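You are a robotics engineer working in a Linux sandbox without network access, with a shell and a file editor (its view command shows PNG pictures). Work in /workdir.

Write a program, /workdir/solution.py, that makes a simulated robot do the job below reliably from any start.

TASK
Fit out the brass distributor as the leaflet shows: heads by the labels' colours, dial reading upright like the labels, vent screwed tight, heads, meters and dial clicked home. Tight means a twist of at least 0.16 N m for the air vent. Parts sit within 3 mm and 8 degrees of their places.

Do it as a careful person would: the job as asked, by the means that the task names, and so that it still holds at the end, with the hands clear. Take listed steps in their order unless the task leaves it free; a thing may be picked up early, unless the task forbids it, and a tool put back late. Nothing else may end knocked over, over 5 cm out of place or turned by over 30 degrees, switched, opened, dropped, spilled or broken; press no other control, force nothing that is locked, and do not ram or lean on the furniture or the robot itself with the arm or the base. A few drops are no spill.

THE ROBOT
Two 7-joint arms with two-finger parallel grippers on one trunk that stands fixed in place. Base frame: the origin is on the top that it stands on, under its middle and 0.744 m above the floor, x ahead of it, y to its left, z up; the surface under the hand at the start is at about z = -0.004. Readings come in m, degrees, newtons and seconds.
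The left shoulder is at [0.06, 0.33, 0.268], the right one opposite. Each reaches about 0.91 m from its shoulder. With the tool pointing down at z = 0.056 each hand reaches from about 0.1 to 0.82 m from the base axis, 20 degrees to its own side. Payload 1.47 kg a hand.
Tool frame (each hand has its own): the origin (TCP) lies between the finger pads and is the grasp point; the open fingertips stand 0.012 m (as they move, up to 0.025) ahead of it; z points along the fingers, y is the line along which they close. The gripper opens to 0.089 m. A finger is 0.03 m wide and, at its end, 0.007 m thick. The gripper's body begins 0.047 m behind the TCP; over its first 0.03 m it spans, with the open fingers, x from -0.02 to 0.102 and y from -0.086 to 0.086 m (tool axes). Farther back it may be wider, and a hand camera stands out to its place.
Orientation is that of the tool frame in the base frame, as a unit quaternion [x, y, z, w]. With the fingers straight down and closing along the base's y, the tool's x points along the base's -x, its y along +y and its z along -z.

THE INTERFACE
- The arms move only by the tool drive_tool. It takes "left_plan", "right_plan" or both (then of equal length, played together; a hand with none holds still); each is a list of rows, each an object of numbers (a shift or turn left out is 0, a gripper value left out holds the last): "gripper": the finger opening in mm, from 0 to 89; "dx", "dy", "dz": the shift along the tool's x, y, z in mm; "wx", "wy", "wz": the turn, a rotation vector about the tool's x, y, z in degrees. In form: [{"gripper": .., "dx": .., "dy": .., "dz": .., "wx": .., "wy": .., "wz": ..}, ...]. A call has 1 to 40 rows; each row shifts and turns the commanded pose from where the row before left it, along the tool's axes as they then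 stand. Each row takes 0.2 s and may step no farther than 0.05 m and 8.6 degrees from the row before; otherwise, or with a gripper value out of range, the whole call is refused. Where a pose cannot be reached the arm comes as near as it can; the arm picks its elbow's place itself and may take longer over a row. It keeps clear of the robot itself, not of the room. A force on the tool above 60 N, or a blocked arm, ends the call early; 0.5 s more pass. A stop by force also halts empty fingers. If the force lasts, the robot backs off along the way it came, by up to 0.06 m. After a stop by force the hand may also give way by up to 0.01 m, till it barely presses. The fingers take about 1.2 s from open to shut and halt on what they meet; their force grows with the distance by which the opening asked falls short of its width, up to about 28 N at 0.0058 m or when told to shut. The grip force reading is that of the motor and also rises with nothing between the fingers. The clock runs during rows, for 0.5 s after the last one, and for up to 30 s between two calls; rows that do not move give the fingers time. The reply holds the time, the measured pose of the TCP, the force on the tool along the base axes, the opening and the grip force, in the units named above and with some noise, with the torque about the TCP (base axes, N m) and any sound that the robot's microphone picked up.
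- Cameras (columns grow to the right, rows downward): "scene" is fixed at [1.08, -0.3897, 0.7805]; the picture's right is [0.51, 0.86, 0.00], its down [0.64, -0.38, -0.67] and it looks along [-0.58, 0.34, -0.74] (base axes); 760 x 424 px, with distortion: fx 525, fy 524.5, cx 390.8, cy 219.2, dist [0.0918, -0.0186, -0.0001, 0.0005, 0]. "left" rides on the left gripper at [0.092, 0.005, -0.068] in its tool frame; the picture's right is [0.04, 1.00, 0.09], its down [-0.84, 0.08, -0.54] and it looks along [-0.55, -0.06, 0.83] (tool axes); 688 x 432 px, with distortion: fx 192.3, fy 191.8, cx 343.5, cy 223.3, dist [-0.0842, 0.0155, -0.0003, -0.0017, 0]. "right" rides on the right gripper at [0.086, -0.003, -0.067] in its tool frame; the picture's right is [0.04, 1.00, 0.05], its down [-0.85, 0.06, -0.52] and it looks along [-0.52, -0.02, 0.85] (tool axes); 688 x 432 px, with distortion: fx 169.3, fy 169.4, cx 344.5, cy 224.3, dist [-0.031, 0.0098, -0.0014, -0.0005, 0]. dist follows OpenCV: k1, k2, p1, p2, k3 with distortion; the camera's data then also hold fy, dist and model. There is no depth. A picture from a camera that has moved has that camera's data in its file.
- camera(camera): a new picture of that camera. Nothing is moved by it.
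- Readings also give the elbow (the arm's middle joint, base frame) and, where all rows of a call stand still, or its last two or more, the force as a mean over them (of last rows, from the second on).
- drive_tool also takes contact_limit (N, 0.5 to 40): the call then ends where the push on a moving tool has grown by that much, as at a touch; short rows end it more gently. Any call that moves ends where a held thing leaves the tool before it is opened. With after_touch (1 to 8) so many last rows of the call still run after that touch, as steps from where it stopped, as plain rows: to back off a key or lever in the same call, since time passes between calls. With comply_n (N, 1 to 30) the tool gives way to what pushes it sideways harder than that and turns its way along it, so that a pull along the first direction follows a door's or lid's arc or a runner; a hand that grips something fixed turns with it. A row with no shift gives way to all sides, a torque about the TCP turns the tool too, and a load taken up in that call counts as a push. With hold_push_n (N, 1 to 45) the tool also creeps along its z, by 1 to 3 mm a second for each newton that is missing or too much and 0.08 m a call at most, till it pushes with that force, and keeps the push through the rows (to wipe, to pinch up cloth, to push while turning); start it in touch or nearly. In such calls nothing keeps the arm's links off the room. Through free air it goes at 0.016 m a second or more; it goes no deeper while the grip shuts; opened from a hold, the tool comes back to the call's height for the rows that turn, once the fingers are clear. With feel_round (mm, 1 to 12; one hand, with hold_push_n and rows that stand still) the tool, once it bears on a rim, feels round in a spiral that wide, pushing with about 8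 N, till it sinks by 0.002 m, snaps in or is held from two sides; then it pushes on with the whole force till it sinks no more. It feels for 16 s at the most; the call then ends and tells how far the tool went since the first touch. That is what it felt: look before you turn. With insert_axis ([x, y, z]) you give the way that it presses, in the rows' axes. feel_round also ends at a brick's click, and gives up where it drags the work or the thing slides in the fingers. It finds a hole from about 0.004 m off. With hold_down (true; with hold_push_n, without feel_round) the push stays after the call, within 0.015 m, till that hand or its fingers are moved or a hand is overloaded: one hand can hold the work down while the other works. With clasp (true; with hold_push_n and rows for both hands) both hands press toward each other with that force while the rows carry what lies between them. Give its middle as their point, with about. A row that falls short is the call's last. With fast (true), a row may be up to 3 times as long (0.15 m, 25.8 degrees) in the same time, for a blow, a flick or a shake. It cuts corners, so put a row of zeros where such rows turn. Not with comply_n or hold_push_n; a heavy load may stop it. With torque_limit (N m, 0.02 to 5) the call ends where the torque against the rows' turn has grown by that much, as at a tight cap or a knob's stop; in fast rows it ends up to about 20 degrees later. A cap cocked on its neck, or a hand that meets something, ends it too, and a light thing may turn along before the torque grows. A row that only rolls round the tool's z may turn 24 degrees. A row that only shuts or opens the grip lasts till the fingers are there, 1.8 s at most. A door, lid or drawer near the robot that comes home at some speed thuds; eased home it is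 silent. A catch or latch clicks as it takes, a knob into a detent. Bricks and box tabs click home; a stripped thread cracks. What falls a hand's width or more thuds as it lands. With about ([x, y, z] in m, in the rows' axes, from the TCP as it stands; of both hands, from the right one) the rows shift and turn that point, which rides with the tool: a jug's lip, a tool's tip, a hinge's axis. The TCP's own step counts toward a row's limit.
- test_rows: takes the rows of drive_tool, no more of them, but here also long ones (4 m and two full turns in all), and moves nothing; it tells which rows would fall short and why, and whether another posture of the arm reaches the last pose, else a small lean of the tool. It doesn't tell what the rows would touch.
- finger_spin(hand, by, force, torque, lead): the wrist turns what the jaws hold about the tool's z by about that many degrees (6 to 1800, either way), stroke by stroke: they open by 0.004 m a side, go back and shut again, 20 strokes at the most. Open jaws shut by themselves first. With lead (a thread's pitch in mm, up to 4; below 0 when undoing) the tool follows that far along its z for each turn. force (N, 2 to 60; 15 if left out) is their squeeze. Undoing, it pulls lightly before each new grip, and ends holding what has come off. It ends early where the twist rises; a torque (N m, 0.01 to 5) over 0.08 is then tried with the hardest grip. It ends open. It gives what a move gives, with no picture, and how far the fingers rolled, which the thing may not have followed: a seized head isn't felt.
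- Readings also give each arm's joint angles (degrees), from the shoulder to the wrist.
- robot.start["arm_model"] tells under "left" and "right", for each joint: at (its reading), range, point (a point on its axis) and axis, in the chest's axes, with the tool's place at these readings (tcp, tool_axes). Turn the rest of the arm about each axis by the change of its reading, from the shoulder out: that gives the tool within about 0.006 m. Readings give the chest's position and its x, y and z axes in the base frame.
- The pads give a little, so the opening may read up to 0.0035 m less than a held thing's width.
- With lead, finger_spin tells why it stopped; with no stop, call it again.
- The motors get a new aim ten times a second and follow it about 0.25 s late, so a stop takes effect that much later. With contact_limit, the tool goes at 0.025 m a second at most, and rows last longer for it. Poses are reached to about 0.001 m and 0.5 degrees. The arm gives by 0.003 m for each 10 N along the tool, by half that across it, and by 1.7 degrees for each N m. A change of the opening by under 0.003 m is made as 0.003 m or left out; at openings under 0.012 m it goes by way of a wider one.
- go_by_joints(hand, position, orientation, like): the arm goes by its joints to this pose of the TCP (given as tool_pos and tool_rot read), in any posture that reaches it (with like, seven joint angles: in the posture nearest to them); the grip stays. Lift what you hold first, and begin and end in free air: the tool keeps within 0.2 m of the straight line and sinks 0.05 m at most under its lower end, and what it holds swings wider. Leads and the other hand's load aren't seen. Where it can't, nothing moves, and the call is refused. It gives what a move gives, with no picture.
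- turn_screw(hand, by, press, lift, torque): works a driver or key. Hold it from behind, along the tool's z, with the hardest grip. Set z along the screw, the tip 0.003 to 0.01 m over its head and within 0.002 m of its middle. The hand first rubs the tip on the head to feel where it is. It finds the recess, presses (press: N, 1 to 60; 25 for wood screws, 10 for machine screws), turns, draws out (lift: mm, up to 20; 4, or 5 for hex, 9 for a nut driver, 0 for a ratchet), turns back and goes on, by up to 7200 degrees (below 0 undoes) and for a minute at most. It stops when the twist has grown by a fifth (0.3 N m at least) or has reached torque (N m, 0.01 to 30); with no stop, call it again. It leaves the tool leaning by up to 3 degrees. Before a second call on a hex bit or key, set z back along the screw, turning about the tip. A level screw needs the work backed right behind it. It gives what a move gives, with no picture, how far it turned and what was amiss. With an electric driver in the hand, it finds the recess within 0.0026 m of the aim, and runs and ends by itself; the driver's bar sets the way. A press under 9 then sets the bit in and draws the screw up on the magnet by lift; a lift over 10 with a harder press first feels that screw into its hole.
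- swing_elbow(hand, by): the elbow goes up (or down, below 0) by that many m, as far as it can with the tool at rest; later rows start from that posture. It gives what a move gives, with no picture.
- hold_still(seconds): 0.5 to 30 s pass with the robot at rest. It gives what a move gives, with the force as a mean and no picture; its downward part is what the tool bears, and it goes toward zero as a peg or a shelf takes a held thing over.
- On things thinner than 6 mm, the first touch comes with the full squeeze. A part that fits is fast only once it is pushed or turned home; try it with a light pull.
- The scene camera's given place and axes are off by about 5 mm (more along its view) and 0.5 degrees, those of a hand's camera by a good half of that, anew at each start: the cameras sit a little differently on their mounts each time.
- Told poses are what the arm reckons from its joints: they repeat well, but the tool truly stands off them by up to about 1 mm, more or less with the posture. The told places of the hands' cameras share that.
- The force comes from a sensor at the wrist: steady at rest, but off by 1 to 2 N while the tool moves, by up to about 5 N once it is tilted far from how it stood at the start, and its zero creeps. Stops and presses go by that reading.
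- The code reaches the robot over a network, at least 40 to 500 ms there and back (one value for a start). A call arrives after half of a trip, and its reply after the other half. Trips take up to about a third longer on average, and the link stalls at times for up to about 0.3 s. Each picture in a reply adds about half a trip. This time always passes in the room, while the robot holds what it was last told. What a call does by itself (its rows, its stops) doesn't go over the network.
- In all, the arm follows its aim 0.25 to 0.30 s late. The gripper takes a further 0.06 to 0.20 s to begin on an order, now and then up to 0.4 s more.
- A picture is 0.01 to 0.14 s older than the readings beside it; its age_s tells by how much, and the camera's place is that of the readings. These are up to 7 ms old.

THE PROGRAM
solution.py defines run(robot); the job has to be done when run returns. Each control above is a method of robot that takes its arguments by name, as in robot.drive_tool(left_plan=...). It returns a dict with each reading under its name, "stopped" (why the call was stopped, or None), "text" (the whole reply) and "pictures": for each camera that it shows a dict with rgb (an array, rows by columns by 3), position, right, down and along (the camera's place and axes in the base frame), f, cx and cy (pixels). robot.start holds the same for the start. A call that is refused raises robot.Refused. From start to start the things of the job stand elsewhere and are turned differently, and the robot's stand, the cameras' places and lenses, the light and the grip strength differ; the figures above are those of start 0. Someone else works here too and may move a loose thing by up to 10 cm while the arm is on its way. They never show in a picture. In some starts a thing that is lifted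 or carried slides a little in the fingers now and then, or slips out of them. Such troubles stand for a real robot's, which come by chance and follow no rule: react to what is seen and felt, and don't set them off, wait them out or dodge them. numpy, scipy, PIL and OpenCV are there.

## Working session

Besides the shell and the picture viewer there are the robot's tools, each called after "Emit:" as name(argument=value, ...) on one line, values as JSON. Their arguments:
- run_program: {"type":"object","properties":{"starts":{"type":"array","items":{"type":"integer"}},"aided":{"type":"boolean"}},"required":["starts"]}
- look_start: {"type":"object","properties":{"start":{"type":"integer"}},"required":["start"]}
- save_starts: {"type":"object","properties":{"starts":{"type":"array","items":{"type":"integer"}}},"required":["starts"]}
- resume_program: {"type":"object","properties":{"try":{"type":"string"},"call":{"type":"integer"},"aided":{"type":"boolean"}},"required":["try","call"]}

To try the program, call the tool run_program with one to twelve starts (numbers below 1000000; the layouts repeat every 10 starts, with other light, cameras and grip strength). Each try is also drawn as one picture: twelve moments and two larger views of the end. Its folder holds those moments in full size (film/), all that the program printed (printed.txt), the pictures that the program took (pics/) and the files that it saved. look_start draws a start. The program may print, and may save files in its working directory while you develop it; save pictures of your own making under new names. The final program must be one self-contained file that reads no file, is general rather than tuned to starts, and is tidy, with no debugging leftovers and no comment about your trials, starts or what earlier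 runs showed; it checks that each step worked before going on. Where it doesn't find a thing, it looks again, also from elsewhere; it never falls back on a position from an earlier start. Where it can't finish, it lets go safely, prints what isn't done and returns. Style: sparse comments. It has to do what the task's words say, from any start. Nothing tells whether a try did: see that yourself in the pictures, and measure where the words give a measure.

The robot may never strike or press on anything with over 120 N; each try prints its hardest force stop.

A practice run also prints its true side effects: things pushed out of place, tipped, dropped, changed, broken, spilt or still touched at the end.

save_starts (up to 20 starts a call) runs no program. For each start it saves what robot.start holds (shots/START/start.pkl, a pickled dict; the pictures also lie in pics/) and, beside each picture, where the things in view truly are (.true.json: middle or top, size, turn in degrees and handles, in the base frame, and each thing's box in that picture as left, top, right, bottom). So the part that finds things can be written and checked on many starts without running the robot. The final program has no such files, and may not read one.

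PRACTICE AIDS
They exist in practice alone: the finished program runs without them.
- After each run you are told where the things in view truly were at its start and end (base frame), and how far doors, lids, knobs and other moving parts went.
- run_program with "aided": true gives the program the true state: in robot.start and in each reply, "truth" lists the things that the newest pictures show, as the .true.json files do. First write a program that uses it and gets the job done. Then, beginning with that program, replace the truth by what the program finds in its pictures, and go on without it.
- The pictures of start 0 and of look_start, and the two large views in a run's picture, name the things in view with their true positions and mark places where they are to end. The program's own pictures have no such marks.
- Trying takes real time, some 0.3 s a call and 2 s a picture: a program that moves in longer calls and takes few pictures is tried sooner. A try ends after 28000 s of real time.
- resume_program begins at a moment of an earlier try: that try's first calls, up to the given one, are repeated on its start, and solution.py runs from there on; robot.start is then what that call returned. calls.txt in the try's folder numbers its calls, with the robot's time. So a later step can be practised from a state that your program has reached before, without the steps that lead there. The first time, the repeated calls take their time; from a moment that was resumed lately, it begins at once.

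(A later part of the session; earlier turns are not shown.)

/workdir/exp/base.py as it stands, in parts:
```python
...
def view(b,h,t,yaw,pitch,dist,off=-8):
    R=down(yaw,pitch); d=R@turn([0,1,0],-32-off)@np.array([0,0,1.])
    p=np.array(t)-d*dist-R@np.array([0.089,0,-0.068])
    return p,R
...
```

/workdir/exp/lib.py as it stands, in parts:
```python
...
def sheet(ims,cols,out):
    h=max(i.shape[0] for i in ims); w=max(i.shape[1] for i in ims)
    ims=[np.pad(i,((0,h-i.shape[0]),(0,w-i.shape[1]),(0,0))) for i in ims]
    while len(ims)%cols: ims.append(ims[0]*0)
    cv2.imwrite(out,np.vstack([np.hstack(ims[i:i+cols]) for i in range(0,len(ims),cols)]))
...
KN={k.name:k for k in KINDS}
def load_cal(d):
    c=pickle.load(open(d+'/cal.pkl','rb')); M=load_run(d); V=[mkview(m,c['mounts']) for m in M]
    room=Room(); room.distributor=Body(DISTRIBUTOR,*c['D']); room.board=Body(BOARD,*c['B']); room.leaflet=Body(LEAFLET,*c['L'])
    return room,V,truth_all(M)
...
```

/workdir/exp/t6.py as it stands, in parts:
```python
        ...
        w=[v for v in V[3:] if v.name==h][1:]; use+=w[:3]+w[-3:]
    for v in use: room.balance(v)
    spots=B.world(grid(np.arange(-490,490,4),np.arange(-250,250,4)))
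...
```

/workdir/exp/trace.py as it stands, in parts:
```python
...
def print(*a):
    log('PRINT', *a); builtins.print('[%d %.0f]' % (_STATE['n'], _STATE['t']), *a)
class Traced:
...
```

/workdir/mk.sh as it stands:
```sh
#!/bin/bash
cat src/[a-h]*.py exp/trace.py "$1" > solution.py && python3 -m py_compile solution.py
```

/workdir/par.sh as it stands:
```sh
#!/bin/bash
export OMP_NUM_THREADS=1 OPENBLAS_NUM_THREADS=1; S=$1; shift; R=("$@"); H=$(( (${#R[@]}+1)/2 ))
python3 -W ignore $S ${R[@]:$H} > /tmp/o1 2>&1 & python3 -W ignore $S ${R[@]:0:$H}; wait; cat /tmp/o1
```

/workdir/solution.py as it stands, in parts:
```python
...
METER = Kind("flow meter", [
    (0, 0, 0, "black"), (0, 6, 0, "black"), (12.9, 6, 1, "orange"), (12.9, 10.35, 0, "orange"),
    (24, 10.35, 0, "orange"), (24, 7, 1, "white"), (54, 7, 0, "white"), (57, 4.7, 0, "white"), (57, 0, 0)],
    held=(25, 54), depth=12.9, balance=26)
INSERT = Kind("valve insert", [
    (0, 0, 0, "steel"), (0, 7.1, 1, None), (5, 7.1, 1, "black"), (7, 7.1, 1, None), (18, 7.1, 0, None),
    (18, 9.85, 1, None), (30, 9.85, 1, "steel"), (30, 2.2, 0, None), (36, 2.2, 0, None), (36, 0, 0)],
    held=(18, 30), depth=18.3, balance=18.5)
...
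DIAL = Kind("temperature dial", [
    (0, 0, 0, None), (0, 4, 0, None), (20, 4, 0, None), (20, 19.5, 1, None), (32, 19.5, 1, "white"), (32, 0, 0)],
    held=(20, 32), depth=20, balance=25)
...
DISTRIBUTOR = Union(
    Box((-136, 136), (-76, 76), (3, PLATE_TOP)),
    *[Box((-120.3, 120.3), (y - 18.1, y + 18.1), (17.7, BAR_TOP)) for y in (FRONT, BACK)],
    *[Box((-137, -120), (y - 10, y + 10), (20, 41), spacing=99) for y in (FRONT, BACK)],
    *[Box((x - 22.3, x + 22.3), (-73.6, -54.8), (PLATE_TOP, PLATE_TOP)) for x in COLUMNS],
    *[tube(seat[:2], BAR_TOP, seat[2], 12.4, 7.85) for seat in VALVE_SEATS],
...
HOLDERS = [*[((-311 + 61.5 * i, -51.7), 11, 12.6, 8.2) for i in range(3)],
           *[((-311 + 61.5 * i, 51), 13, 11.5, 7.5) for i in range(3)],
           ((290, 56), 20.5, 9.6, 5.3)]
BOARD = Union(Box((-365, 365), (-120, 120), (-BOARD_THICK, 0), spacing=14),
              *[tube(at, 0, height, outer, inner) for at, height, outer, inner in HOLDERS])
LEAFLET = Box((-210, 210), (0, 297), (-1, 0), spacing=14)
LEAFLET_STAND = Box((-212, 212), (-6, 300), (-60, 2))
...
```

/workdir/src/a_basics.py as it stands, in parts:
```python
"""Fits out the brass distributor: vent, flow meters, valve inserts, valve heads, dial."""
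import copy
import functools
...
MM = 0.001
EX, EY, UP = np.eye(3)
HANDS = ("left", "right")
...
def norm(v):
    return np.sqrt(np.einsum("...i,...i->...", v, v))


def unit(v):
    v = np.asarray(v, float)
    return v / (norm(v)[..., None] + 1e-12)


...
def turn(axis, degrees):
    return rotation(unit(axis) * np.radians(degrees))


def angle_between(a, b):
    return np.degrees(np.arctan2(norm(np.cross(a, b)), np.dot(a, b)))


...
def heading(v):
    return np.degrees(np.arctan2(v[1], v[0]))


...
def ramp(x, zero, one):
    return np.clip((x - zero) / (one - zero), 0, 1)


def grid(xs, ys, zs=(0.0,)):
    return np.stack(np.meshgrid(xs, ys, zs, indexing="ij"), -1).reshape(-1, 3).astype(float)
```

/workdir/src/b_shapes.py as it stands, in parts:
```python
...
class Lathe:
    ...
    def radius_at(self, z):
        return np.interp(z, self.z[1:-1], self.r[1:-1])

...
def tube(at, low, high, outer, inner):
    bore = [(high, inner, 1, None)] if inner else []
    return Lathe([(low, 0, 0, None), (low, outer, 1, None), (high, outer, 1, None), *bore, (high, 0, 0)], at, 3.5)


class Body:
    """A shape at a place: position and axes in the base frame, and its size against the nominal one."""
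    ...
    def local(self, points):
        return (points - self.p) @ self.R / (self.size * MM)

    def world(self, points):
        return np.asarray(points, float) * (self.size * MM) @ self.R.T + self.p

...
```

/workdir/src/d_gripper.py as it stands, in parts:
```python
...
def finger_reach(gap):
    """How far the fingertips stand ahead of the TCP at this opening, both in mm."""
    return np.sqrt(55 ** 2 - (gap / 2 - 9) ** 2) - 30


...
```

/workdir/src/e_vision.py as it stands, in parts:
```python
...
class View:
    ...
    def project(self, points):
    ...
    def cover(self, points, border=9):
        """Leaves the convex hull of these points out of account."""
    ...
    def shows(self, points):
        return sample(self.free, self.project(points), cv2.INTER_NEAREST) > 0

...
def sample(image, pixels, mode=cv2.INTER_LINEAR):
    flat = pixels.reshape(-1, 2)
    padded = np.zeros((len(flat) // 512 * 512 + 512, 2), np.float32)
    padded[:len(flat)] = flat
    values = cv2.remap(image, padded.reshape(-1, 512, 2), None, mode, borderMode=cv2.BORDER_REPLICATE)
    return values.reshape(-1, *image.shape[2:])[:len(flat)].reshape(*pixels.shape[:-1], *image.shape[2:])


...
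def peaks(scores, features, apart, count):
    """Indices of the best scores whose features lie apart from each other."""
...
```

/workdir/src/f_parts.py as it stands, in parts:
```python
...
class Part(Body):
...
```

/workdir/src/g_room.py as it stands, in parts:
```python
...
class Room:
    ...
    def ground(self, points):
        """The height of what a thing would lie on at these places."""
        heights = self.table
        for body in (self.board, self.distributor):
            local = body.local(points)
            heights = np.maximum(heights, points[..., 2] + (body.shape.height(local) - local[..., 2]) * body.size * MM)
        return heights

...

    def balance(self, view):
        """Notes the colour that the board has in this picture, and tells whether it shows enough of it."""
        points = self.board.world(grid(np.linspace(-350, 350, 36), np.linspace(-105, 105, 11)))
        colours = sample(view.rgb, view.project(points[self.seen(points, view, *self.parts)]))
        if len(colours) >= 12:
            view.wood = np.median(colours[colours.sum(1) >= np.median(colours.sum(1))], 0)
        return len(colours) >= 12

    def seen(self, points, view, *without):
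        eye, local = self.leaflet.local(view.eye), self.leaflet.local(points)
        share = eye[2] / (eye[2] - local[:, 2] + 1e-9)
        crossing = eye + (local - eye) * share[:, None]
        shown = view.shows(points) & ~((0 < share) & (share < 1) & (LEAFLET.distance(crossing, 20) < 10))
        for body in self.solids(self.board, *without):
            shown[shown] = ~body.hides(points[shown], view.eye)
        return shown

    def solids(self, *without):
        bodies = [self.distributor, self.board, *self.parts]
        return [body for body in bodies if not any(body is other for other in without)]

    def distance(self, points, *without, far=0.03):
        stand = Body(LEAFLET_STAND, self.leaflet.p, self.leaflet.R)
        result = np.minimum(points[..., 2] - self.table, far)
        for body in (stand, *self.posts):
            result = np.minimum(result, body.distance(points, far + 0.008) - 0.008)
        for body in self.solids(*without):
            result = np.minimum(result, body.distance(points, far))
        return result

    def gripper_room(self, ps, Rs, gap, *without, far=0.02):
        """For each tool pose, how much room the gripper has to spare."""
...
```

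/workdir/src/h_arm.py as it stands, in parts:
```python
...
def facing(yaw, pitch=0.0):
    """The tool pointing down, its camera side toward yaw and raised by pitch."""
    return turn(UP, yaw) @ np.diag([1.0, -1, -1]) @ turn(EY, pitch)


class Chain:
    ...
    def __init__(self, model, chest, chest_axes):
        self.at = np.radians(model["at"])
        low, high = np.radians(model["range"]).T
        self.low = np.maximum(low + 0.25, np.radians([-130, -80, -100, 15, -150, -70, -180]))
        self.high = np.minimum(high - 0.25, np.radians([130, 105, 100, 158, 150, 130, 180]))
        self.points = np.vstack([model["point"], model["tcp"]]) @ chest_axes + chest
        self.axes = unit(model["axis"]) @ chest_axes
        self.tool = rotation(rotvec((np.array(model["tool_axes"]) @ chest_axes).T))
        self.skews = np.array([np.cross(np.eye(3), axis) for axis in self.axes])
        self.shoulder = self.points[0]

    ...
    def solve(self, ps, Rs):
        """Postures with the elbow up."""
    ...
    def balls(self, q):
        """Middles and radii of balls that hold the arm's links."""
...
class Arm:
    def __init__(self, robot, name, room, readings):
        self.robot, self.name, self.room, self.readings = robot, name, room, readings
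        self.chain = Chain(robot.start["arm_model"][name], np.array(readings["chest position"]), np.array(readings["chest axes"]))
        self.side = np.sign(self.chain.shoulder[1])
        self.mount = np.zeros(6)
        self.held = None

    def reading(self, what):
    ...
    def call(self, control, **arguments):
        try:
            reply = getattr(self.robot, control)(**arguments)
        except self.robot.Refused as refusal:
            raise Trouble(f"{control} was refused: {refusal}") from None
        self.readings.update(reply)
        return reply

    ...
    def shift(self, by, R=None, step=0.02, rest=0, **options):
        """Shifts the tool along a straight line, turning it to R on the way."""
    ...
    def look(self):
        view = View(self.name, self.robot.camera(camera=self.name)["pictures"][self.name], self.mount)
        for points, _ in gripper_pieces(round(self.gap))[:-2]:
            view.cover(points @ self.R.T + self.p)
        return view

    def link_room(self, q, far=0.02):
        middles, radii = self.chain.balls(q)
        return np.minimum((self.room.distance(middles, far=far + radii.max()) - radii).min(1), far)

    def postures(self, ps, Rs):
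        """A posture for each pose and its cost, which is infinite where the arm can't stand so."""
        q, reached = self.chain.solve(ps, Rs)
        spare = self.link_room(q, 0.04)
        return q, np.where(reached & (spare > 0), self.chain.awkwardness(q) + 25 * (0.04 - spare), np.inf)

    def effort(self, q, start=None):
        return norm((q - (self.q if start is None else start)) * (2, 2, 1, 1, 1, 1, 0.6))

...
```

```bash
cd /workdir && cat > src/i_plan.py <<'E'
# ---------------------------------------------------------------- choosing holds and places

Hold = collections.namedtuple("Hold", "cost p R q lean opening width")
Place = collections.namedtuple("Place", "cost p R q")
HOVER = 0.04


def tool_turns(part, leans):
    """Tool orientations that close across the part, leaning so many degrees from its axis."""
    axis = part.axis
    if abs(axis[2]) > 0.94:
        closings = [unit(np.cross(axis, turn(UP, yaw) @ EX)) for yaw in range(0, 360, 15)]
    else:
        closings = [turn(axis, roll + flip) @ unit(np.cross(UP, axis)) for flip in (0, 180) for roll in (0, -12, 12, -24, 24)]
    turns = [(np.column_stack([np.cross(axis, y), y, -axis]) @ turn(EY, lean), lean) for y in closings for lean in leans]
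    return [(R, lean) for R, lean in turns if angle_between(R[:, 2], -UP) < 66]


def pad_places(part, stretch, lean, bare, centred):
    """Where the part's foot may lie in the tool frame with this stretch between the pads, and on how many mm they bear."""
    heights = np.linspace(0, part.shape.length, 60)
    heights, radii = heights * part.size, part.shape.radius_at(heights) * part.size
    held, radius = np.linspace(*stretch, 24) * part.size, part.shape.radius_at(np.mean(stretch)) * part.size
    tip, axis = finger_reach(2 * radius), turn(EY, -lean) @ -UP
    feet = grid((0,) if centred else np.arange(-20, 21, 2), (0,), tip - np.arange(-8, 26)) - axis * held.mean()

    def inset(points):
        x, _, z = np.moveaxis(feet[:, None] + points, -1, 0)
        return np.minimum(15 - np.abs(x), tip - z)

    bearing = ramp(inset(axis * held[:, None]), 0, 4).mean(1) * np.ptp(held)
    wider = radii > radius + 0.3
    bulge = np.sqrt(radii[wider, None] ** 2 - radius ** 2) * np.cross(EY, axis)
    in_the_way = np.vstack([axis * heights[wider, None] + share * bulge for share in np.linspace(-1, 1, 7)])
    fits = (bearing > 4.5) & (inset(in_the_way) < -2).all(1)
    fits &= (tip * UP - feet) @ axis - 15 * abs(axis[0]) > bare
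    fits &= feet[:, 2] + (heights * axis[2] - radii * abs(axis[0])).min() > -36
    return feet[fits] * MM, bearing[fits]


def holds(arm, part, leans, bare=4.0, centred=False):
    """Ways for this arm to take the part, the best first, one for each orientation."""
    room, turns = arm.room, tool_turns(part, leans)
    if not turns:
        return []
    Rs = np.array([R for R, _ in turns])
    rough = part.middle - 0.018 * Rs[..., 2]
    q, strain = arm.postures(rough + UP * HOVER, Rs)
    strain = np.maximum(strain, arm.postures(rough, Rs)[1]) + 0.1 * arm.effort(q) + 2.5 * np.abs(Rs[:, 2, 1])
    best = {}
    for rank, stretch in enumerate(part.kind.grips):
        width = 2 * part.shape.radius_at(np.mean(stretch)) * part.size
        corners = grid((-15.5, 15.5), (-width / 2 - 7, width / 2 + 7), (finger_reach(width),)) * MM
        on_pads = {lean: pad_places(part, stretch, lean, bare, centred) for lean in leans}
        poses = []
        for k in np.flatnonzero(np.isfinite(strain)):
            feet, bearing = on_pads[turns[k][1]]
            ps = part.p - feet @ Rs[k].T
            lowest = ps[:, None] + corners @ Rs[k].T
            costs = strain[k] + 16 / np.minimum(bearing, 22) + 0.2 * rank + 12 * norm(ps - part.middle)
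            costs[(lowest[..., 2] - room.ground(lowest)).min(1) < 1.6 * MM] = np.inf
            poses += [(costs[i], ps[i], k) for i in peaks(-costs, ps, 3.5 * MM, 16)]
        if not poses:
            continue
        costs, ps, ks = (np.array(column) for column in zip(*poses))
        closes = room.gripper_room(ps, Rs[ks], width, part, far=0.002) > 0.3 * MM
        for play, penalty in ((2.5, 1.0), (4, 0.4), (7, 0)):
            costs, ps, ks = costs[closes], ps[closes], ks[closes]
            opening = width + 2 * play
            closes = room.gripper_room(ps, Rs[ks], opening, part, far=0.002) > 0.8 * MM
            beside = room.gripper_room(ps + 0.003 * UP, Rs[ks], opening, part, far=0.0045)
            for i in np.flatnonzero(closes & (beside > 0)):
                cost, k = costs[i] + penalty + 400 * (0.0045 - beside[i]), ks[i]
                if k not in best or cost < best[k].cost:
                    best[k] = Hold(cost, ps[i], Rs[k], q[k], turns[k][1], opening, width)
    lifts = UP * np.arange(0.008, HOVER + 0.02, 0.008)[:, None]
    return [hold for hold in sorted(best.values(), key=lambda hold: hold.cost)
            if room.gripper_room(hold.p + lifts, hold.R, hold.opening, part, far=0.002).min() > 0]


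def best_place(arm, ps, Rs, opening, costs, *without):
    """The best of these tool poses to let go in, with the posture above it, or None."""
    q, strain = arm.postures(ps + UP * HOVER, Rs)
    costs = costs + np.maximum(strain, arm.postures(ps, Rs)[1])
    costs[arm.room.gripper_room(ps, Rs, opening, *without, far=0.002) < 0] = np.inf
    costs += 150 * (0.01 - arm.room.gripper_room(ps + 0.008 * UP, Rs, opening, *without, far=0.01))
    k = costs.argmin()
    return Place(costs[k], ps[k], Rs[k], q[k]) if np.isfinite(costs[k]) else None


def free_spots(room, part, count=10):
    """Clear places on the board, and a cost for each."""
    spots = room.board.world(grid(np.arange(-335, 336, 10), np.arange(-90, 91, 10)))
    rings = np.array([room.board.world((*at, 0)) for at, *_ in HOLDERS])
    clear = np.minimum(norm(spots[:, None] - rings).min(1) - 0.005, 0.055)
    for body in room.solids(room.board, part):
        for height in (0.005, 0.02):
            clear = np.minimum(clear, body.distance(spots + UP * height))
    costs = np.where(clear > part.shape.radius * MM + 0.016, 60 * (0.055 - clear) + 6 * norm(spots - part.p), np.inf)
    chosen = peaks(-costs, spots, 0.035, count)
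    return spots[chosen], costs[chosen]


def release_gap(part):
    return 2 * part.shape.radius * part.size + 9


def resting_place(arm, part, hold, tilt):
    """Where to set the part down at this tilt, once it is held so."""
    spots, costs = free_spots(arm.room, part)
    if not len(spots):
        return None
    Rs = np.array([facing(yaw, hold.lean - np.sign(hold.lean) * tilt) for yaw in range(0, 360, 20)])
    heights = (part.shape.z - part.shape.middle[2]) * np.cos(np.radians(tilt)) - part.shape.r * np.sin(np.radians(tilt))
    ps = spots[:, None] - UP * heights.min() * part.size * MM - Rs @ ((part.middle - hold.p) @ hold.R)
    costs = costs[:, None] + 0.25 * norm(Rs[..., 1] - hold.R[:, 1])
    return best_place(arm, ps.reshape(-1, 3), np.tile(Rs, (len(spots), 1, 1)), release_gap(part), costs.ravel(), part)


def seating_place(arm, part, hold, seat):
    """Where the tool ends when it has brought the part home, once it is held so."""
    distributor = arm.room.distributor
    spins = (0,) if part.kind is DIAL else range(0, 360, 15)
    Rs = np.array([distributor.R @ turn(UP, spin) @ part.R.T @ hold.R for spin in spins])
    ps = distributor.world(seat - UP * part.kind.depth) - Rs @ ((part.p - hold.p) @ hold.R)
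    return best_place(arm, ps, Rs, release_gap(part), 0.25 * norm(Rs[..., 1] - hold.R[:, 1]), part)


def best_move(candidates, place_for):
    """The hold and the place that are best together, or None."""
    best, least = None, np.inf
    for hold in candidates:
        place = place_for(hold) if hold.cost + 0.5 < least else None
        if place and hold.cost + place.cost < least:
            best, least = (hold, place), hold.cost + place.cost
    return best


def move_to_seat(arm, part, seat):
    bare = part.kind.depth * part.size + 2.5 if part.shape.radius < 14 else 6
    return best_move(holds(arm, part, (0,), bare, centred=True), lambda hold: seating_place(arm, part, hold, seat))


def move_to_rest(arm, part, tilt):
    leans = {sign * (tilt + pitch) for sign in (-1, 1) for pitch in range(-60, 61, 10) if 0 <= tilt + pitch <= 180}
    return best_move(holds(arm, part, sorted(leans)), lambda hold: resting_place(arm, part, hold, tilt))


E
sed -i 's/^import copy$/import collections\nimport copy/' src/a_basics.py
cat > exp/t7.py <<'E'
exec(open('/workdir/exp/lib.py').read())
class Fake: pass
for d in sys.argv[1:]:
    c=pickle.load(open(d+'/cal.pkl','rb'))
    room=Room(); room.distributor=Body(DISTRIBUTOR,*c['D']); room.board=B=Body(BOARD,*c['B']); room.leaflet=Body(LEAFLET,*c['L'])
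    room.parts=[Part(KN[n],p,a,B.size) for n,p,a in pickle.load(open(d+'/parts.pkl','rb'))]
    r=Fake(); r.start=pickle.load(open('shots/0/start.pkl','rb')); arms={h:Arm(r,h,room,r.start) for h in HANDS}
    out=[]
    for p in room.parts:
        t0=time.time(); a=arms['right' if p.kind in (METER,INSERT) else 'left']; tilt=angle_between(p.axis,UP); m=None
        if tilt<15: m=move_to_seat(a,p,np.array(p.kind.seats[-1])); w='S'
        if not m: m=move_to_rest(a,p,0); w='U'
        if not m: m=move_to_rest(a,p,90); w='L'
        if m and w=='S' and m[0].cost<3.5: continue
        out.append('%s%d:'%(p.kind.name[:3],tilt)+('%s %.1f+%.1f l%d w%d+%d %.0fs'%(w,m[0].cost,m[1].cost,m[0].lean,m[0].width,round(m[0].opening-m[0].width),time.time()-t0) if m else 'NONE'))
    print(d[-2:],' | '.join(out),flush=True)
E
time ./par.sh exp/t7.py runs/006_start{4,7} runs/007_start{21,22,23,25,26,28,29}
```

```text
t4 red90:U 2.6+2.0 l-40 w37+14 1s | gre91:U 1.8+1.5 l60 w37+14 0s | blu91:L 2.2+1.1 l-60 w37+14 1s | flo95:L 3.6+0.3 l-120 w21+8 0s | flo95:NONE | flo95:NONE | val0:S 3.5+0.0 l0 w20+14 0s | val0:U 1.8+0.8 l-20 w20+14 3s | val0:U 1.8+1.3 l-30 w20+14 2s
t7 red90:U 2.8+0.2 l-40 w37+14 0s | gre90:U 1.4+0.4 l-40 w37+14 0s | blu91:U 2.6+0.5 l60 w37+14 0s | flo96:L 1.3+0.4 l100 w14+14 0s | flo96:U 5.2+0.9 l-40 w21+14 0s | flo96:L 5.3+1.0 l130 w21+14 0s | air89:U 1.1+1.7 l60 w31+14 0s | tem1:U 1.8+0.5 l-30 w41+14 1s
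21 red90:U 1.1+0.5 l60 w37+14 0s | gre90:U 1.7+0.7 l-40 w37+14 0s | blu90:U 2.6+1.1 l60 w37+14 0s | flo95:U 4.9+1.5 l-40 w21+14 0s | flo96:L 3.5+0.9 l-110 w21+14 1s | flo96:U 3.5+1.1 l-50 w14+14 0s | air90:L 1.1+0.2 l80 w31+14 1s
22 red76:U 1.6+0.8 l60 w36+14 0s | gre89:U 1.2+0.7 l60 w36+14 0s | blu89:U 1.3+0.6 l60 w36+14 0s | flo95:L 1.3+1.1 l90 w14+14 0s | flo96:L 4.8+1.3 l-120 w20+14 0s | air89:U 2.7+0.9 l60 w30+14 0s
23 red90:U 1.5+0.4 l-30 w37+14 0s | gre90:U 1.3+0.5 l60 w37+14 0s | blu91:L 1.3+0.9 l80 w37+14 1s | flo95:L 4.4+0.6 l110 w21+14 0s | flo95:U 4.0+1.5 l-50 w14+14 0s | flo95:L 1.6+1.1 l-100 w14+14 0s | air90:U 1.7+1.0 l60 w31+14 0s | val83:U 2.4+1.1 l60 w20+14 0s
25 red90:U 1.2+0.5 l50 w36+14 0s | gre91:U 1.5+0.4 l60 w36+14 0s | blu179:L 3.0+0.9 l-130 w36+14 6s | flo95:L 1.7+0.5 l100 w14+14 0s | flo95:U 4.9+1.5 l60 w14+14 0s | flo94:U 4.6+1.3 l-50 w14+8 0s | air90:U 1.2+1.1 l60 w30+14 0s
26 red90:U 1.1+0.8 l60 w36+14 0s | gre91:U 3.1+0.3 l-40 w36+14 0s | flo96:U 6.5+1.0 l-40 w14+5 0s | flo95:NONE | air89:U 1.9+1.2 l60 w30+14 0s | val82:U 2.5+0.7 l-20 w19+14 0s
28 red90:U 2.5+0.5 l-40 w36+14 0s | blu88:U 2.6+1.1 l60 w36+14 0s | flo96:L 2.4+0.3 l90 w14+8 0s | flo95:L 2.3+0.8 l100 w20+14 0s | flo96:U 4.1+0.8 l-40 w14+14 0s | air90:U 4.0+0.6 l-40 w30+14 0s | tem52:L 2.4+1.3 l-90 w39+14 0s | val85:L 2.0+1.1 l90 w19+14 0s
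29 red90:U 1.2+0.8 l60 w37+14 0s | gre90:U 1.3+0.6 l-40 w37+14 0s | blu91:U 1.8+0.8 l60 w37+14 0s | flo94:L 2.2+0.6 l100 w21+14 1s | flo95:U 5.6+0.8 l60 w14+14 0s | flo83:L 3.9+0.5 l80 w14+14 0s | air90:U 1.8+1.2 l60 w31+14 0s
real	0m19.249s
user	0m33.373s
sys	0m0.422s
```

```bash
cd /workdir && cat >> exp/lib.py <<'E'
class Fake: pass
def load_room(d):
    c=pickle.load(open(d+'/cal.pkl','rb'))
    room=Room(); room.distributor=Body(DISTRIBUTOR,*c['D']); room.board=B=Body(BOARD,*c['B']); room.leaflet=Body(LEAFLET,*c['L'])
    room.parts=[Part(KN[n],p,a,B.size) for n,p,a in pickle.load(open(d+'/parts.pkl','rb'))]
    r=Fake(); r.start=pickle.load(open('/workdir/shots/0/start.pkl','rb'))
    return room,{h:Arm(r,h,room,r.start) for h in HANDS}
def topmap(room,txt='',res=0.0018):
    xs,ys=np.arange(0,0.86,res),np.arange(-0.6,0.55,res); P=grid(xs,ys); im=np.zeros((len(P),3),'u1')+60
    for z in np.arange(-0.004,0.07,0.004)+room.board.p[2]:
        for b,c in [(room.board,(150,190,210) if z<room.board.p[2] else (30,30,30)),(room.distributor,(40,130+z*1500,160+z*1000)),(Body(LEAFLET_STAND,room.leaflet.p,room.leaflet.R),(255,255,255))]+[(p,(200,100,100)) for p in room.parts]:
            im[b.distance(P+UP*(z-0.0005),0.001)<0]=c
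    im=im.reshape(len(xs),len(ys),3); px=lambda p:(int((p[1]-ys[0])/res),int(p[0]/res))
    for i,p in enumerate(room.parts): cv2.putText(im,p.kind.name[0]+str(i),px(p.world(UP*p.shape.length)),0,0.4,(0,0,255),1)
    cv2.line(im,px(room.leaflet.world((-210,297,0))),px(room.leaflet.world((210,297,0))),(255,255,255))
    for s in (-1,1): cv2.circle(im,px((0.06,0.33*s)),30,(255,255,255))
    cv2.putText(im,txt,(5,20),0,0.7,(0,255,255),2)
    return im
E
cat > exp/t8.py <<'E'
exec(open('/workdir/exp/lib.py').read())
sheet([topmap(load_room(d)[0],d[-1]) for d in sys.argv[1:]],3,'v/a.png')
room,arms=load_room(sys.argv[1]); c=arms['right'].chain
print(np.degrees([c.low,c.high]),arms['right'].robot.start['arm_model']['right']['range'])
for r in (0.2,0.3,0.4,0.5,0.6,0.7):
    for pitch in (0,-30,-45,50,60):
        Rs=np.array([facing(y,pitch) for y in range(0,360,10)]); q,ok=c.solve(np.tile(c.shoulder*(1,1,0)+(r,0,0.03),(36,1)),Rs)
        m,ra=c.balls(q); low=(m[...,2]-ra).min(1)>-0.005
        print(''.join('#' if o and l else 'l' if o else '7' if not c.low[6]<a[6]<c.high[6] else '.' for o,l,a in zip(ok,low,q)),end='  ')
    print(r)
E
python3 -W ignore exp/t8.py runs/006_start{4,7} runs/007_start{21,22,23,25,26,28,29}
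```

```text
[[-130.     -80.    -100.      15.    -150.     -70.    -160.676]
 [ 130.     103.676  100.     158.     150.     130.     160.676]] [[-175.0, 175.0], [-116.0, 118.0], [-175.0, 175.0], [-3.0, 181.0], [-175.0, 175.0], [-95.0, 178.0], [-175.0, 175.0]]
.................777................  ###...............7...............##  ########..........7..........#######  .......77777777777777777777777......  ......7777777777777777777777777.....  0.2
.................777................  ##########........7........#########  ############......7......###########  .....77####777777777777777####77....  ....77777777777777777777777777777...  0.3
#################777################  #################777################  #################777################  ..77##########777777777##########77.  ..77777#######777777777#######77777.  0.4
#################777################  #################777################  #################777################  ################77777###############  .#77###########.77777.###########77#  0.5
#################777################  ...###############7###############..  ......###########777###########.....  ############....77777....###########  ############....77777....###########  0.6
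#################777################  .........#########7#########........  .........########777########........  #########.......77777.......########  #########.......77777.......########  0.7
```

View /workdir/v/a.png

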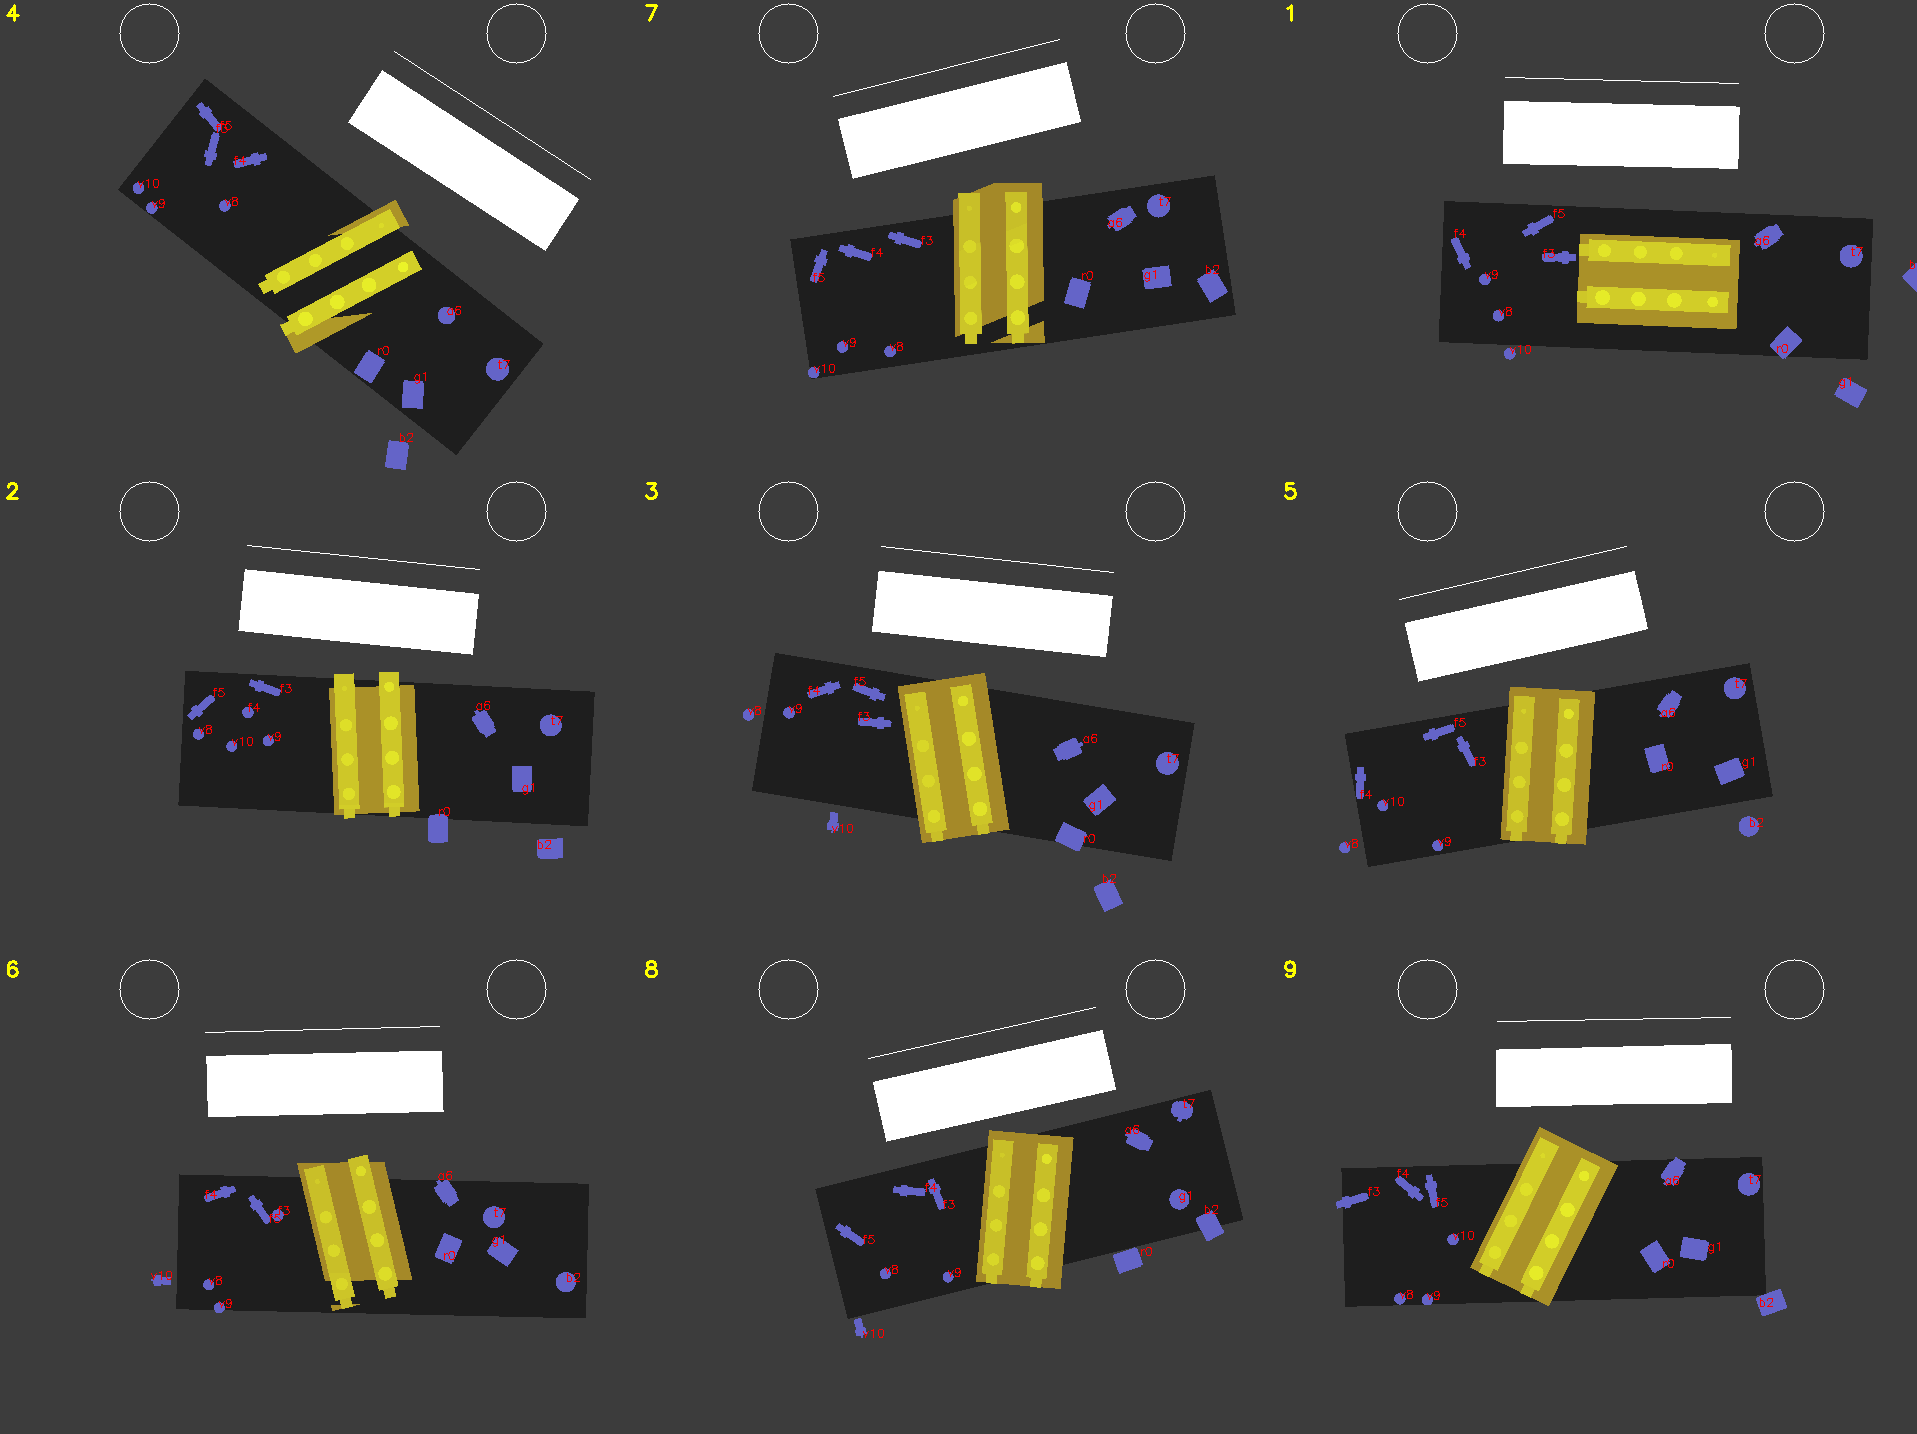

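```bash
cd /workdir && cat > exp/e5.py <<'E'
def run(robot):
    robot=Traced(robot)
    room=Room(); rd=dict(robot.start); a=Arm(robot,'right',room,rd); c=a.chain
    out=unit((1,-0.9,0)); P=lambda r,z:c.shoulder*(1,1,0)+out*r+UP*z
    Q=lambda R:Rotation.from_matrix(R).as_quat().tolist()
    for yaw in (0,90,150):
        R=facing(heading(out)+yaw)
        a.call('go_by_joints',hand='right',position=P(0.4,0.3).tolist(),orientation=Q(R),like=np.degrees(c.solve(P(0.4,0.3)[None],R[None])[0][0]).tolist())
        a.shift(-UP*0.24)
        for r in (0.32,0.28,0.25,0.22,0.19,0.16)[:6 if yaw<100 else 3]:
            rep=a.shift(P(r,0.05)-a.p,R,rest=2)
            print(yaw,r,np.round(norm(a.p-P(r,0.05))*1000),np.degrees(a.q).round(),rep['stopped'],{k:v for k,v in rep.items() if 'short' in k or 'reach' in k})
        robot.camera(camera='scene')
        a.shift(P(0.4,0.1)-a.p)
    R=facing(heading(out))
    for r in (0.25,0.22,0.19,0.16):
        try: a.call('go_by_joints',hand='right',position=P(r,0.1).tolist(),orientation=Q(R)); print(r,np.degrees(a.q).round())
        except Trouble as t: print(r,t)
E
./mk.sh exp/e5.py
```

```text
(no output)
```

Emit:
run_program(starts=[9], aided=true)

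```text
start 9: the program ran to its end; ended at 58 s after 31 calls; force stops 0; side effects: none; picture: runs/008_start9/film.png
truly, at the start (base frame, m): brass distributor middle [0.468, -0.122, 0.039], turned 154.0 degrees; valve insert middle [0.617, -0.332, 0.024], turned 177.0 degrees; valve insert middle [0.615, -0.381, 0.024], turned 141.0 degrees; valve insert middle [0.509, -0.285, 0.024], turned 63.0 degrees; red valve head middle [0.54, 0.079, 0.024], turned -58.0 degrees; flow meter middle [0.42, -0.323, 0.016], turned 69.0 degrees; green valve head middle [0.498, 0.153, 0.024], turned 171.0 degrees; flow meter middle [0.416, -0.364, 0.016], turned -68.0 degrees; blue valve head middle [0.624, 0.287, 0.016], turned -71.0 degrees; flow meter middle [0.438, -0.467, 0.016], turned 171.0 degrees; air vent middle [0.392, 0.115, 0.021], turned -123.0 degrees; temperature dial middle [0.411, 0.246, 0.022], turned -19.0 degrees; distributor leaflet middle [0.17, 0.001, 0.13], turned 91.0 degrees; distributor parts board middle [0.495, -0.105, 0.012], turned 91.0 degrees
truly, at the end (base frame, m): brass distributor middle [0.468, -0.122, 0.039], turned 154.0 degrees; valve insert middle [0.617, -0.332, 0.024], turned 177.0 degrees; valve insert middle [0.615, -0.381, 0.024], turned 141.0 degrees; valve insert middle [0.509, -0.285, 0.024], turned 63.0 degrees; red valve head middle [0.54, 0.079, 0.024], turned -58.0 degrees; flow meter middle [0.42, -0.323, 0.016], turned 69.0 degrees; green valve head middle [0.498, 0.153, 0.024], turned 171.0 degrees; flow meter middle [0.416, -0.364, 0.016], turned -68.0 degrees; blue valve head middle [0.624, 0.287, 0.016], turned -71.0 degrees; flow meter middle [0.438, -0.467, 0.016], turned 171.0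 degrees; air vent middle [0.392, 0.115, 0.021], turned -123.0 degrees; temperature dial middle [0.411, 0.246, 0.022], turned -19.0 degrees; distributor leaflet middle [0.173, 0.005, 0.13], turned 91.0 degrees; distributor parts board middle [0.495, -0.105, 0.012], turned 91.0 degrees
[3 9] 0 0.32 1.0 [-39.  -7.  -3. 159.  -1.  28.   1.] None {}
[4 10] 0 0.28 1.0 [-39. -15.  -3. 167.  -2.  27.   2.] None {}
[5 12] 0 0.25 0.0 [-40. -22.  -4. 173.  -2.  29.   1.] None {}
[6 13] 0 0.22 0.0 [-40. -30.  -3. 178.  -3.  32.   2.] None {}
[7 14] 0 0.19 0.0 [-12. -51. -51. 181. -52.  50.  31.] None {}
[8 16] 0 0.16 13.0 [  2. -99. -81. 181. -80.  99.  45.] None {'right hand out of reach, approached as far as the arm can': 'row 2 (row 2: joint 4 at its end (1 is at the shoulder); short by 0.012 m and 0.0 degrees)'}
[13 27] 90 0.32 0.0 [-38.  -7.  -4. 159.  -1.  28. -90.] None {}
[14 29] 90 0.28 0.0 [-39. -15.  -4. 167.  -2.  28. -88.] None {}
[15 30] 90 0.25 1.0 [-41. -22.  -1. 173.  -1.  29. -89.] None {}
[16 32] 90 0.22 1.0 [-41. -30.  -1. 178.  -1.  31. -89.] None {}
[17 33] 90 0.19 1.0 [-12. -50. -50. 181. -51.  50. -60.] None {}
[18 34] 90 0.16 12.0 [   2. -100.  -80.  181.  -80.  100.  -44.] None {'right hand out of reach, approached as far as the arm can': 'row 2 (row 2: joint 4 at its end (1 is at the shoulder); short by 0.011 m and 0.0 degrees)'}
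[23 46] 150 0.32 1.0 [ -38.   -7.   -5.  159.   -1.   27. -149.] None {}
[24 47] 150 0.28 1.0 [ -38.  -15.   -5.  167.   -3.   28. -148.] None {}
[25 48] 150 0.25 1.0 [ -40.  -21.   -3.  173.   -1.   29. -150.] None {}
[28 54] 0.25 [-70. -38.  33. 169.  27.  48. -20.]
[29 55] 0.22 [-58. -45.  20. 175.  19.  50. -13.]
[30 56] 0.19 [-56. -58.  20. 180.  20.  58. -14.]
[31 58] 0.16 [ -2. -92. -53. 180. -53.  92.  40.]
```

```bash
cd /workdir && python3 - <<'E'
p='src/h_arm.py'; s=open(p).read()
s=s.replace('np.maximum(low + 0.25, np.radians([-130, -80, -100, 15, -150, -70, -180]))','np.maximum(low + 0.06, np.radians([-130, -80, -100, 15, -150, -70, -166]))')
s=s.replace('np.minimum(high - 0.25, np.radians([130, 105, 100, 158, 150, 130, 180]))','np.minimum(high - 0.06, np.radians([130, 105, 100, 178, 150, 145, 166]))')
s=s.replace('''        self.held = None
''','''        self.held, self.wood = None, 240 * WOOD
        self.column = Body(tube((0, 0), -270, 60, 72, 0), self.chain.shoulder, np.eye(3))
        room.posts.append(self.column)
''')
s=s.replace('self.room.distance(middles, far=far + radii.max())','self.room.distance(middles, self.column, far=far + radii.max())')
s=s.replace('''            view.cover(points @ self.R.T + self.p)
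        return view''','''            view.cover(points @ self.R.T + self.p)
        view.wood = self.wood = self.room.wood_colour(view, self.wood)
        return view''')
open(p,'w').write(s)
p='src/g_room.py'; s=open(p).read()
s=s.replace('for body in (stand, *self.posts):','for body in (stand, *(post for post in self.posts if post not in without)):')
s=s.replace('''        bodies = [self.distributor, self.board, *self.parts]
        return [body for body in bodies if not any(body is other for other in without)]''','''        return [body for body in (self.distributor, self.board, *self.parts) if body not in without]''')
a=s.index('    def balance('); b=s.index('    def seen(')
s=s[:a]+'''    def wood_colour(self, view, otherwise):
        """The colour of the board in this picture, if it shows enough of it."""
        points = self.board.world(grid(np.linspace(-350, 350, 36), np.linspace(-105, 105, 11)))
        colours = sample(view.rgb, view.project(points[self.seen(points, view, *self.parts)]))
        if len(colours) < 12:
            return otherwise
        return np.median(colours[colours.sum(1) >= np.median(colours.sum(1))], 0)

'''+s[b:]
open(p,'w').write(s)
E
sed -i 's/room.balance(v)/v.wood=room.wood_colour(v,v.wood)/' exp/t[456].py
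time ./par.sh exp/t7.py runs/006_start{4,7} runs/007_start{21,22,23,25,26,28,29}
```

```text
t4 red90:U 2.4+2.2 l60 w37+14 1s | gre91:U 1.6+1.5 l60 w37+14 0s | blu91:L 2.2+1.1 l-60 w37+14 1s | flo95:L 2.6+0.2 l-120 w21+8 0s | flo95:NONE | flo95:NONE
t7 red90:U 2.0+0.2 l-40 w37+14 0s | gre90:U 1.4+0.4 l-40 w37+14 0s | blu91:U 2.6+0.3 l60 w37+14 0s | flo96:L 1.3+0.4 l100 w14+14 0s | flo96:U 4.8+0.9 l-40 w21+14 0s | flo96:L 5.1+0.9 l110 w21+14 0s | air89:U 1.1+1.3 l60 w31+14 0s
21 red90:U 1.1+0.5 l60 w37+14 0s | gre90:U 1.7+0.7 l-40 w37+14 0s | blu90:U 2.2+1.0 l60 w37+14 0s | flo95:U 4.6+1.5 l-40 w21+14 0s | flo96:U 8.1+0.9 l-50 w14+8 0s | flo96:U 3.3+1.1 l-50 w14+14 0s | air90:L 1.0+0.1 l90 w31+14 1s
22 red76:U 1.3+0.8 l60 w36+14 0s | gre89:U 1.2+0.6 l60 w36+14 0s | blu89:U 1.3+0.6 l60 w36+14 0s | flo95:U 5.3+1.8 l-50 w14+14 0s | flo96:L 4.5+1.3 l-110 w20+14 0s | air89:U 2.5+0.7 l60 w30+14 0s
23 red90:U 1.5+0.4 l-30 w37+14 0s | gre90:U 1.3+0.5 l60 w37+14 0s | blu91:L 1.3+0.8 l80 w37+14 1s | flo95:L 4.4+0.6 l110 w21+14 0s | flo95:U 3.6+1.5 l-50 w14+14 0s | flo95:U 4.3+1.5 l-50 w14+14 0s | air90:U 1.7+0.9 l60 w31+14 0s | val83:U 2.4+1.1 l60 w20+14 0s
25 red90:U 1.2+0.5 l50 w36+14 0s | gre91:U 1.5+0.2 l60 w36+14 0s | blu179:L 3.0+0.9 l-130 w36+14 6s | flo95:L 1.7+0.5 l100 w14+14 0s | flo95:U 4.9+1.5 l60 w14+14 0s | flo94:U 4.5+1.3 l-50 w14+8 0s | air90:U 1.2+0.7 l60 w30+14 0s
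26 red90:U 1.1+0.8 l60 w36+14 0s | gre91:U 3.1+0.3 l-40 w36+14 0s | flo96:U 6.1+1.0 l-40 w14+5 0s | flo95:NONE | air89:U 2.0+0.5 l50 w30+14 0s | val82:U 2.5+0.7 l-20 w19+14 0s
28 red90:U 2.5+0.5 l-40 w36+14 0s | blu88:U 2.6+0.8 l60 w36+14 0s | flo96:L 2.4+0.3 l90 w14+8 0s | flo95:L 2.3+0.8 l100 w20+14 0s | flo96:U 3.7+0.8 l-40 w14+14 0s | air90:U 3.4+0.6 l-40 w30+14 0s | tem52:U 2.5+1.6 l60 w39+14 1s | val85:L 2.0+1.1 l90 w19+14 0s
29 red90:U 1.2+0.8 l60 w37+14 0s | gre90:U 1.4+0.3 l-30 w37+14 0s | blu91:U 1.8+0.8 l60 w37+14 0s | flo94:L 2.2+0.6 l90 w21+14 0s | flo95:U 4.8+0.7 l60 w14+14 0s | flo83:L 3.9+0.5 l80 w14+14 0s | air90:U 1.8+0.9 l60 w31+14 0s
real	0m15.900s
user	0m28.232s
sys	0m0.547s
```

```bash
cd /workdir && cat > exp/t9.py <<'E'
exec(open('/workdir/exp/lib.py').read())
ims=[]
for d in sys.argv[1:]:
    room,V,T=load_cal(d); room,arms=load_room(d); B=room.board
    P=B.world(grid(np.arange(-380,-130,0.5),np.arange(-110,130,0.5),(10,))); c=B.world((-255,50,10))
    v=min([v for v in V[4:] if v.shows(P[::50]).mean()>0.7],key=lambda v:angle_between(v.eye-c,UP))
    ims.append(np.ascontiguousarray(sample(v.rgb,v.project(P),cv2.INTER_CUBIC).reshape(500,480,3).clip(0,255).astype('u1')[...,::-1]))
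    for i,p in enumerate(room.parts):
        l=B.local(p.middle); cv2.putText(ims[-1],str(i),(int((l[1]+110)*2),int((l[0]+380)*2)),0,0.5,(255,0,0),2)
    cv2.putText(ims[-1],d[-1],(5,20),0,0.7,(0,255,255),2)
sheet(ims,3,'v/a.png')
E
python3 -W ignore exp/t9.py runs/006_start{4,7} runs/007_start{22,26,28,29}
```

```text
(no output)
```

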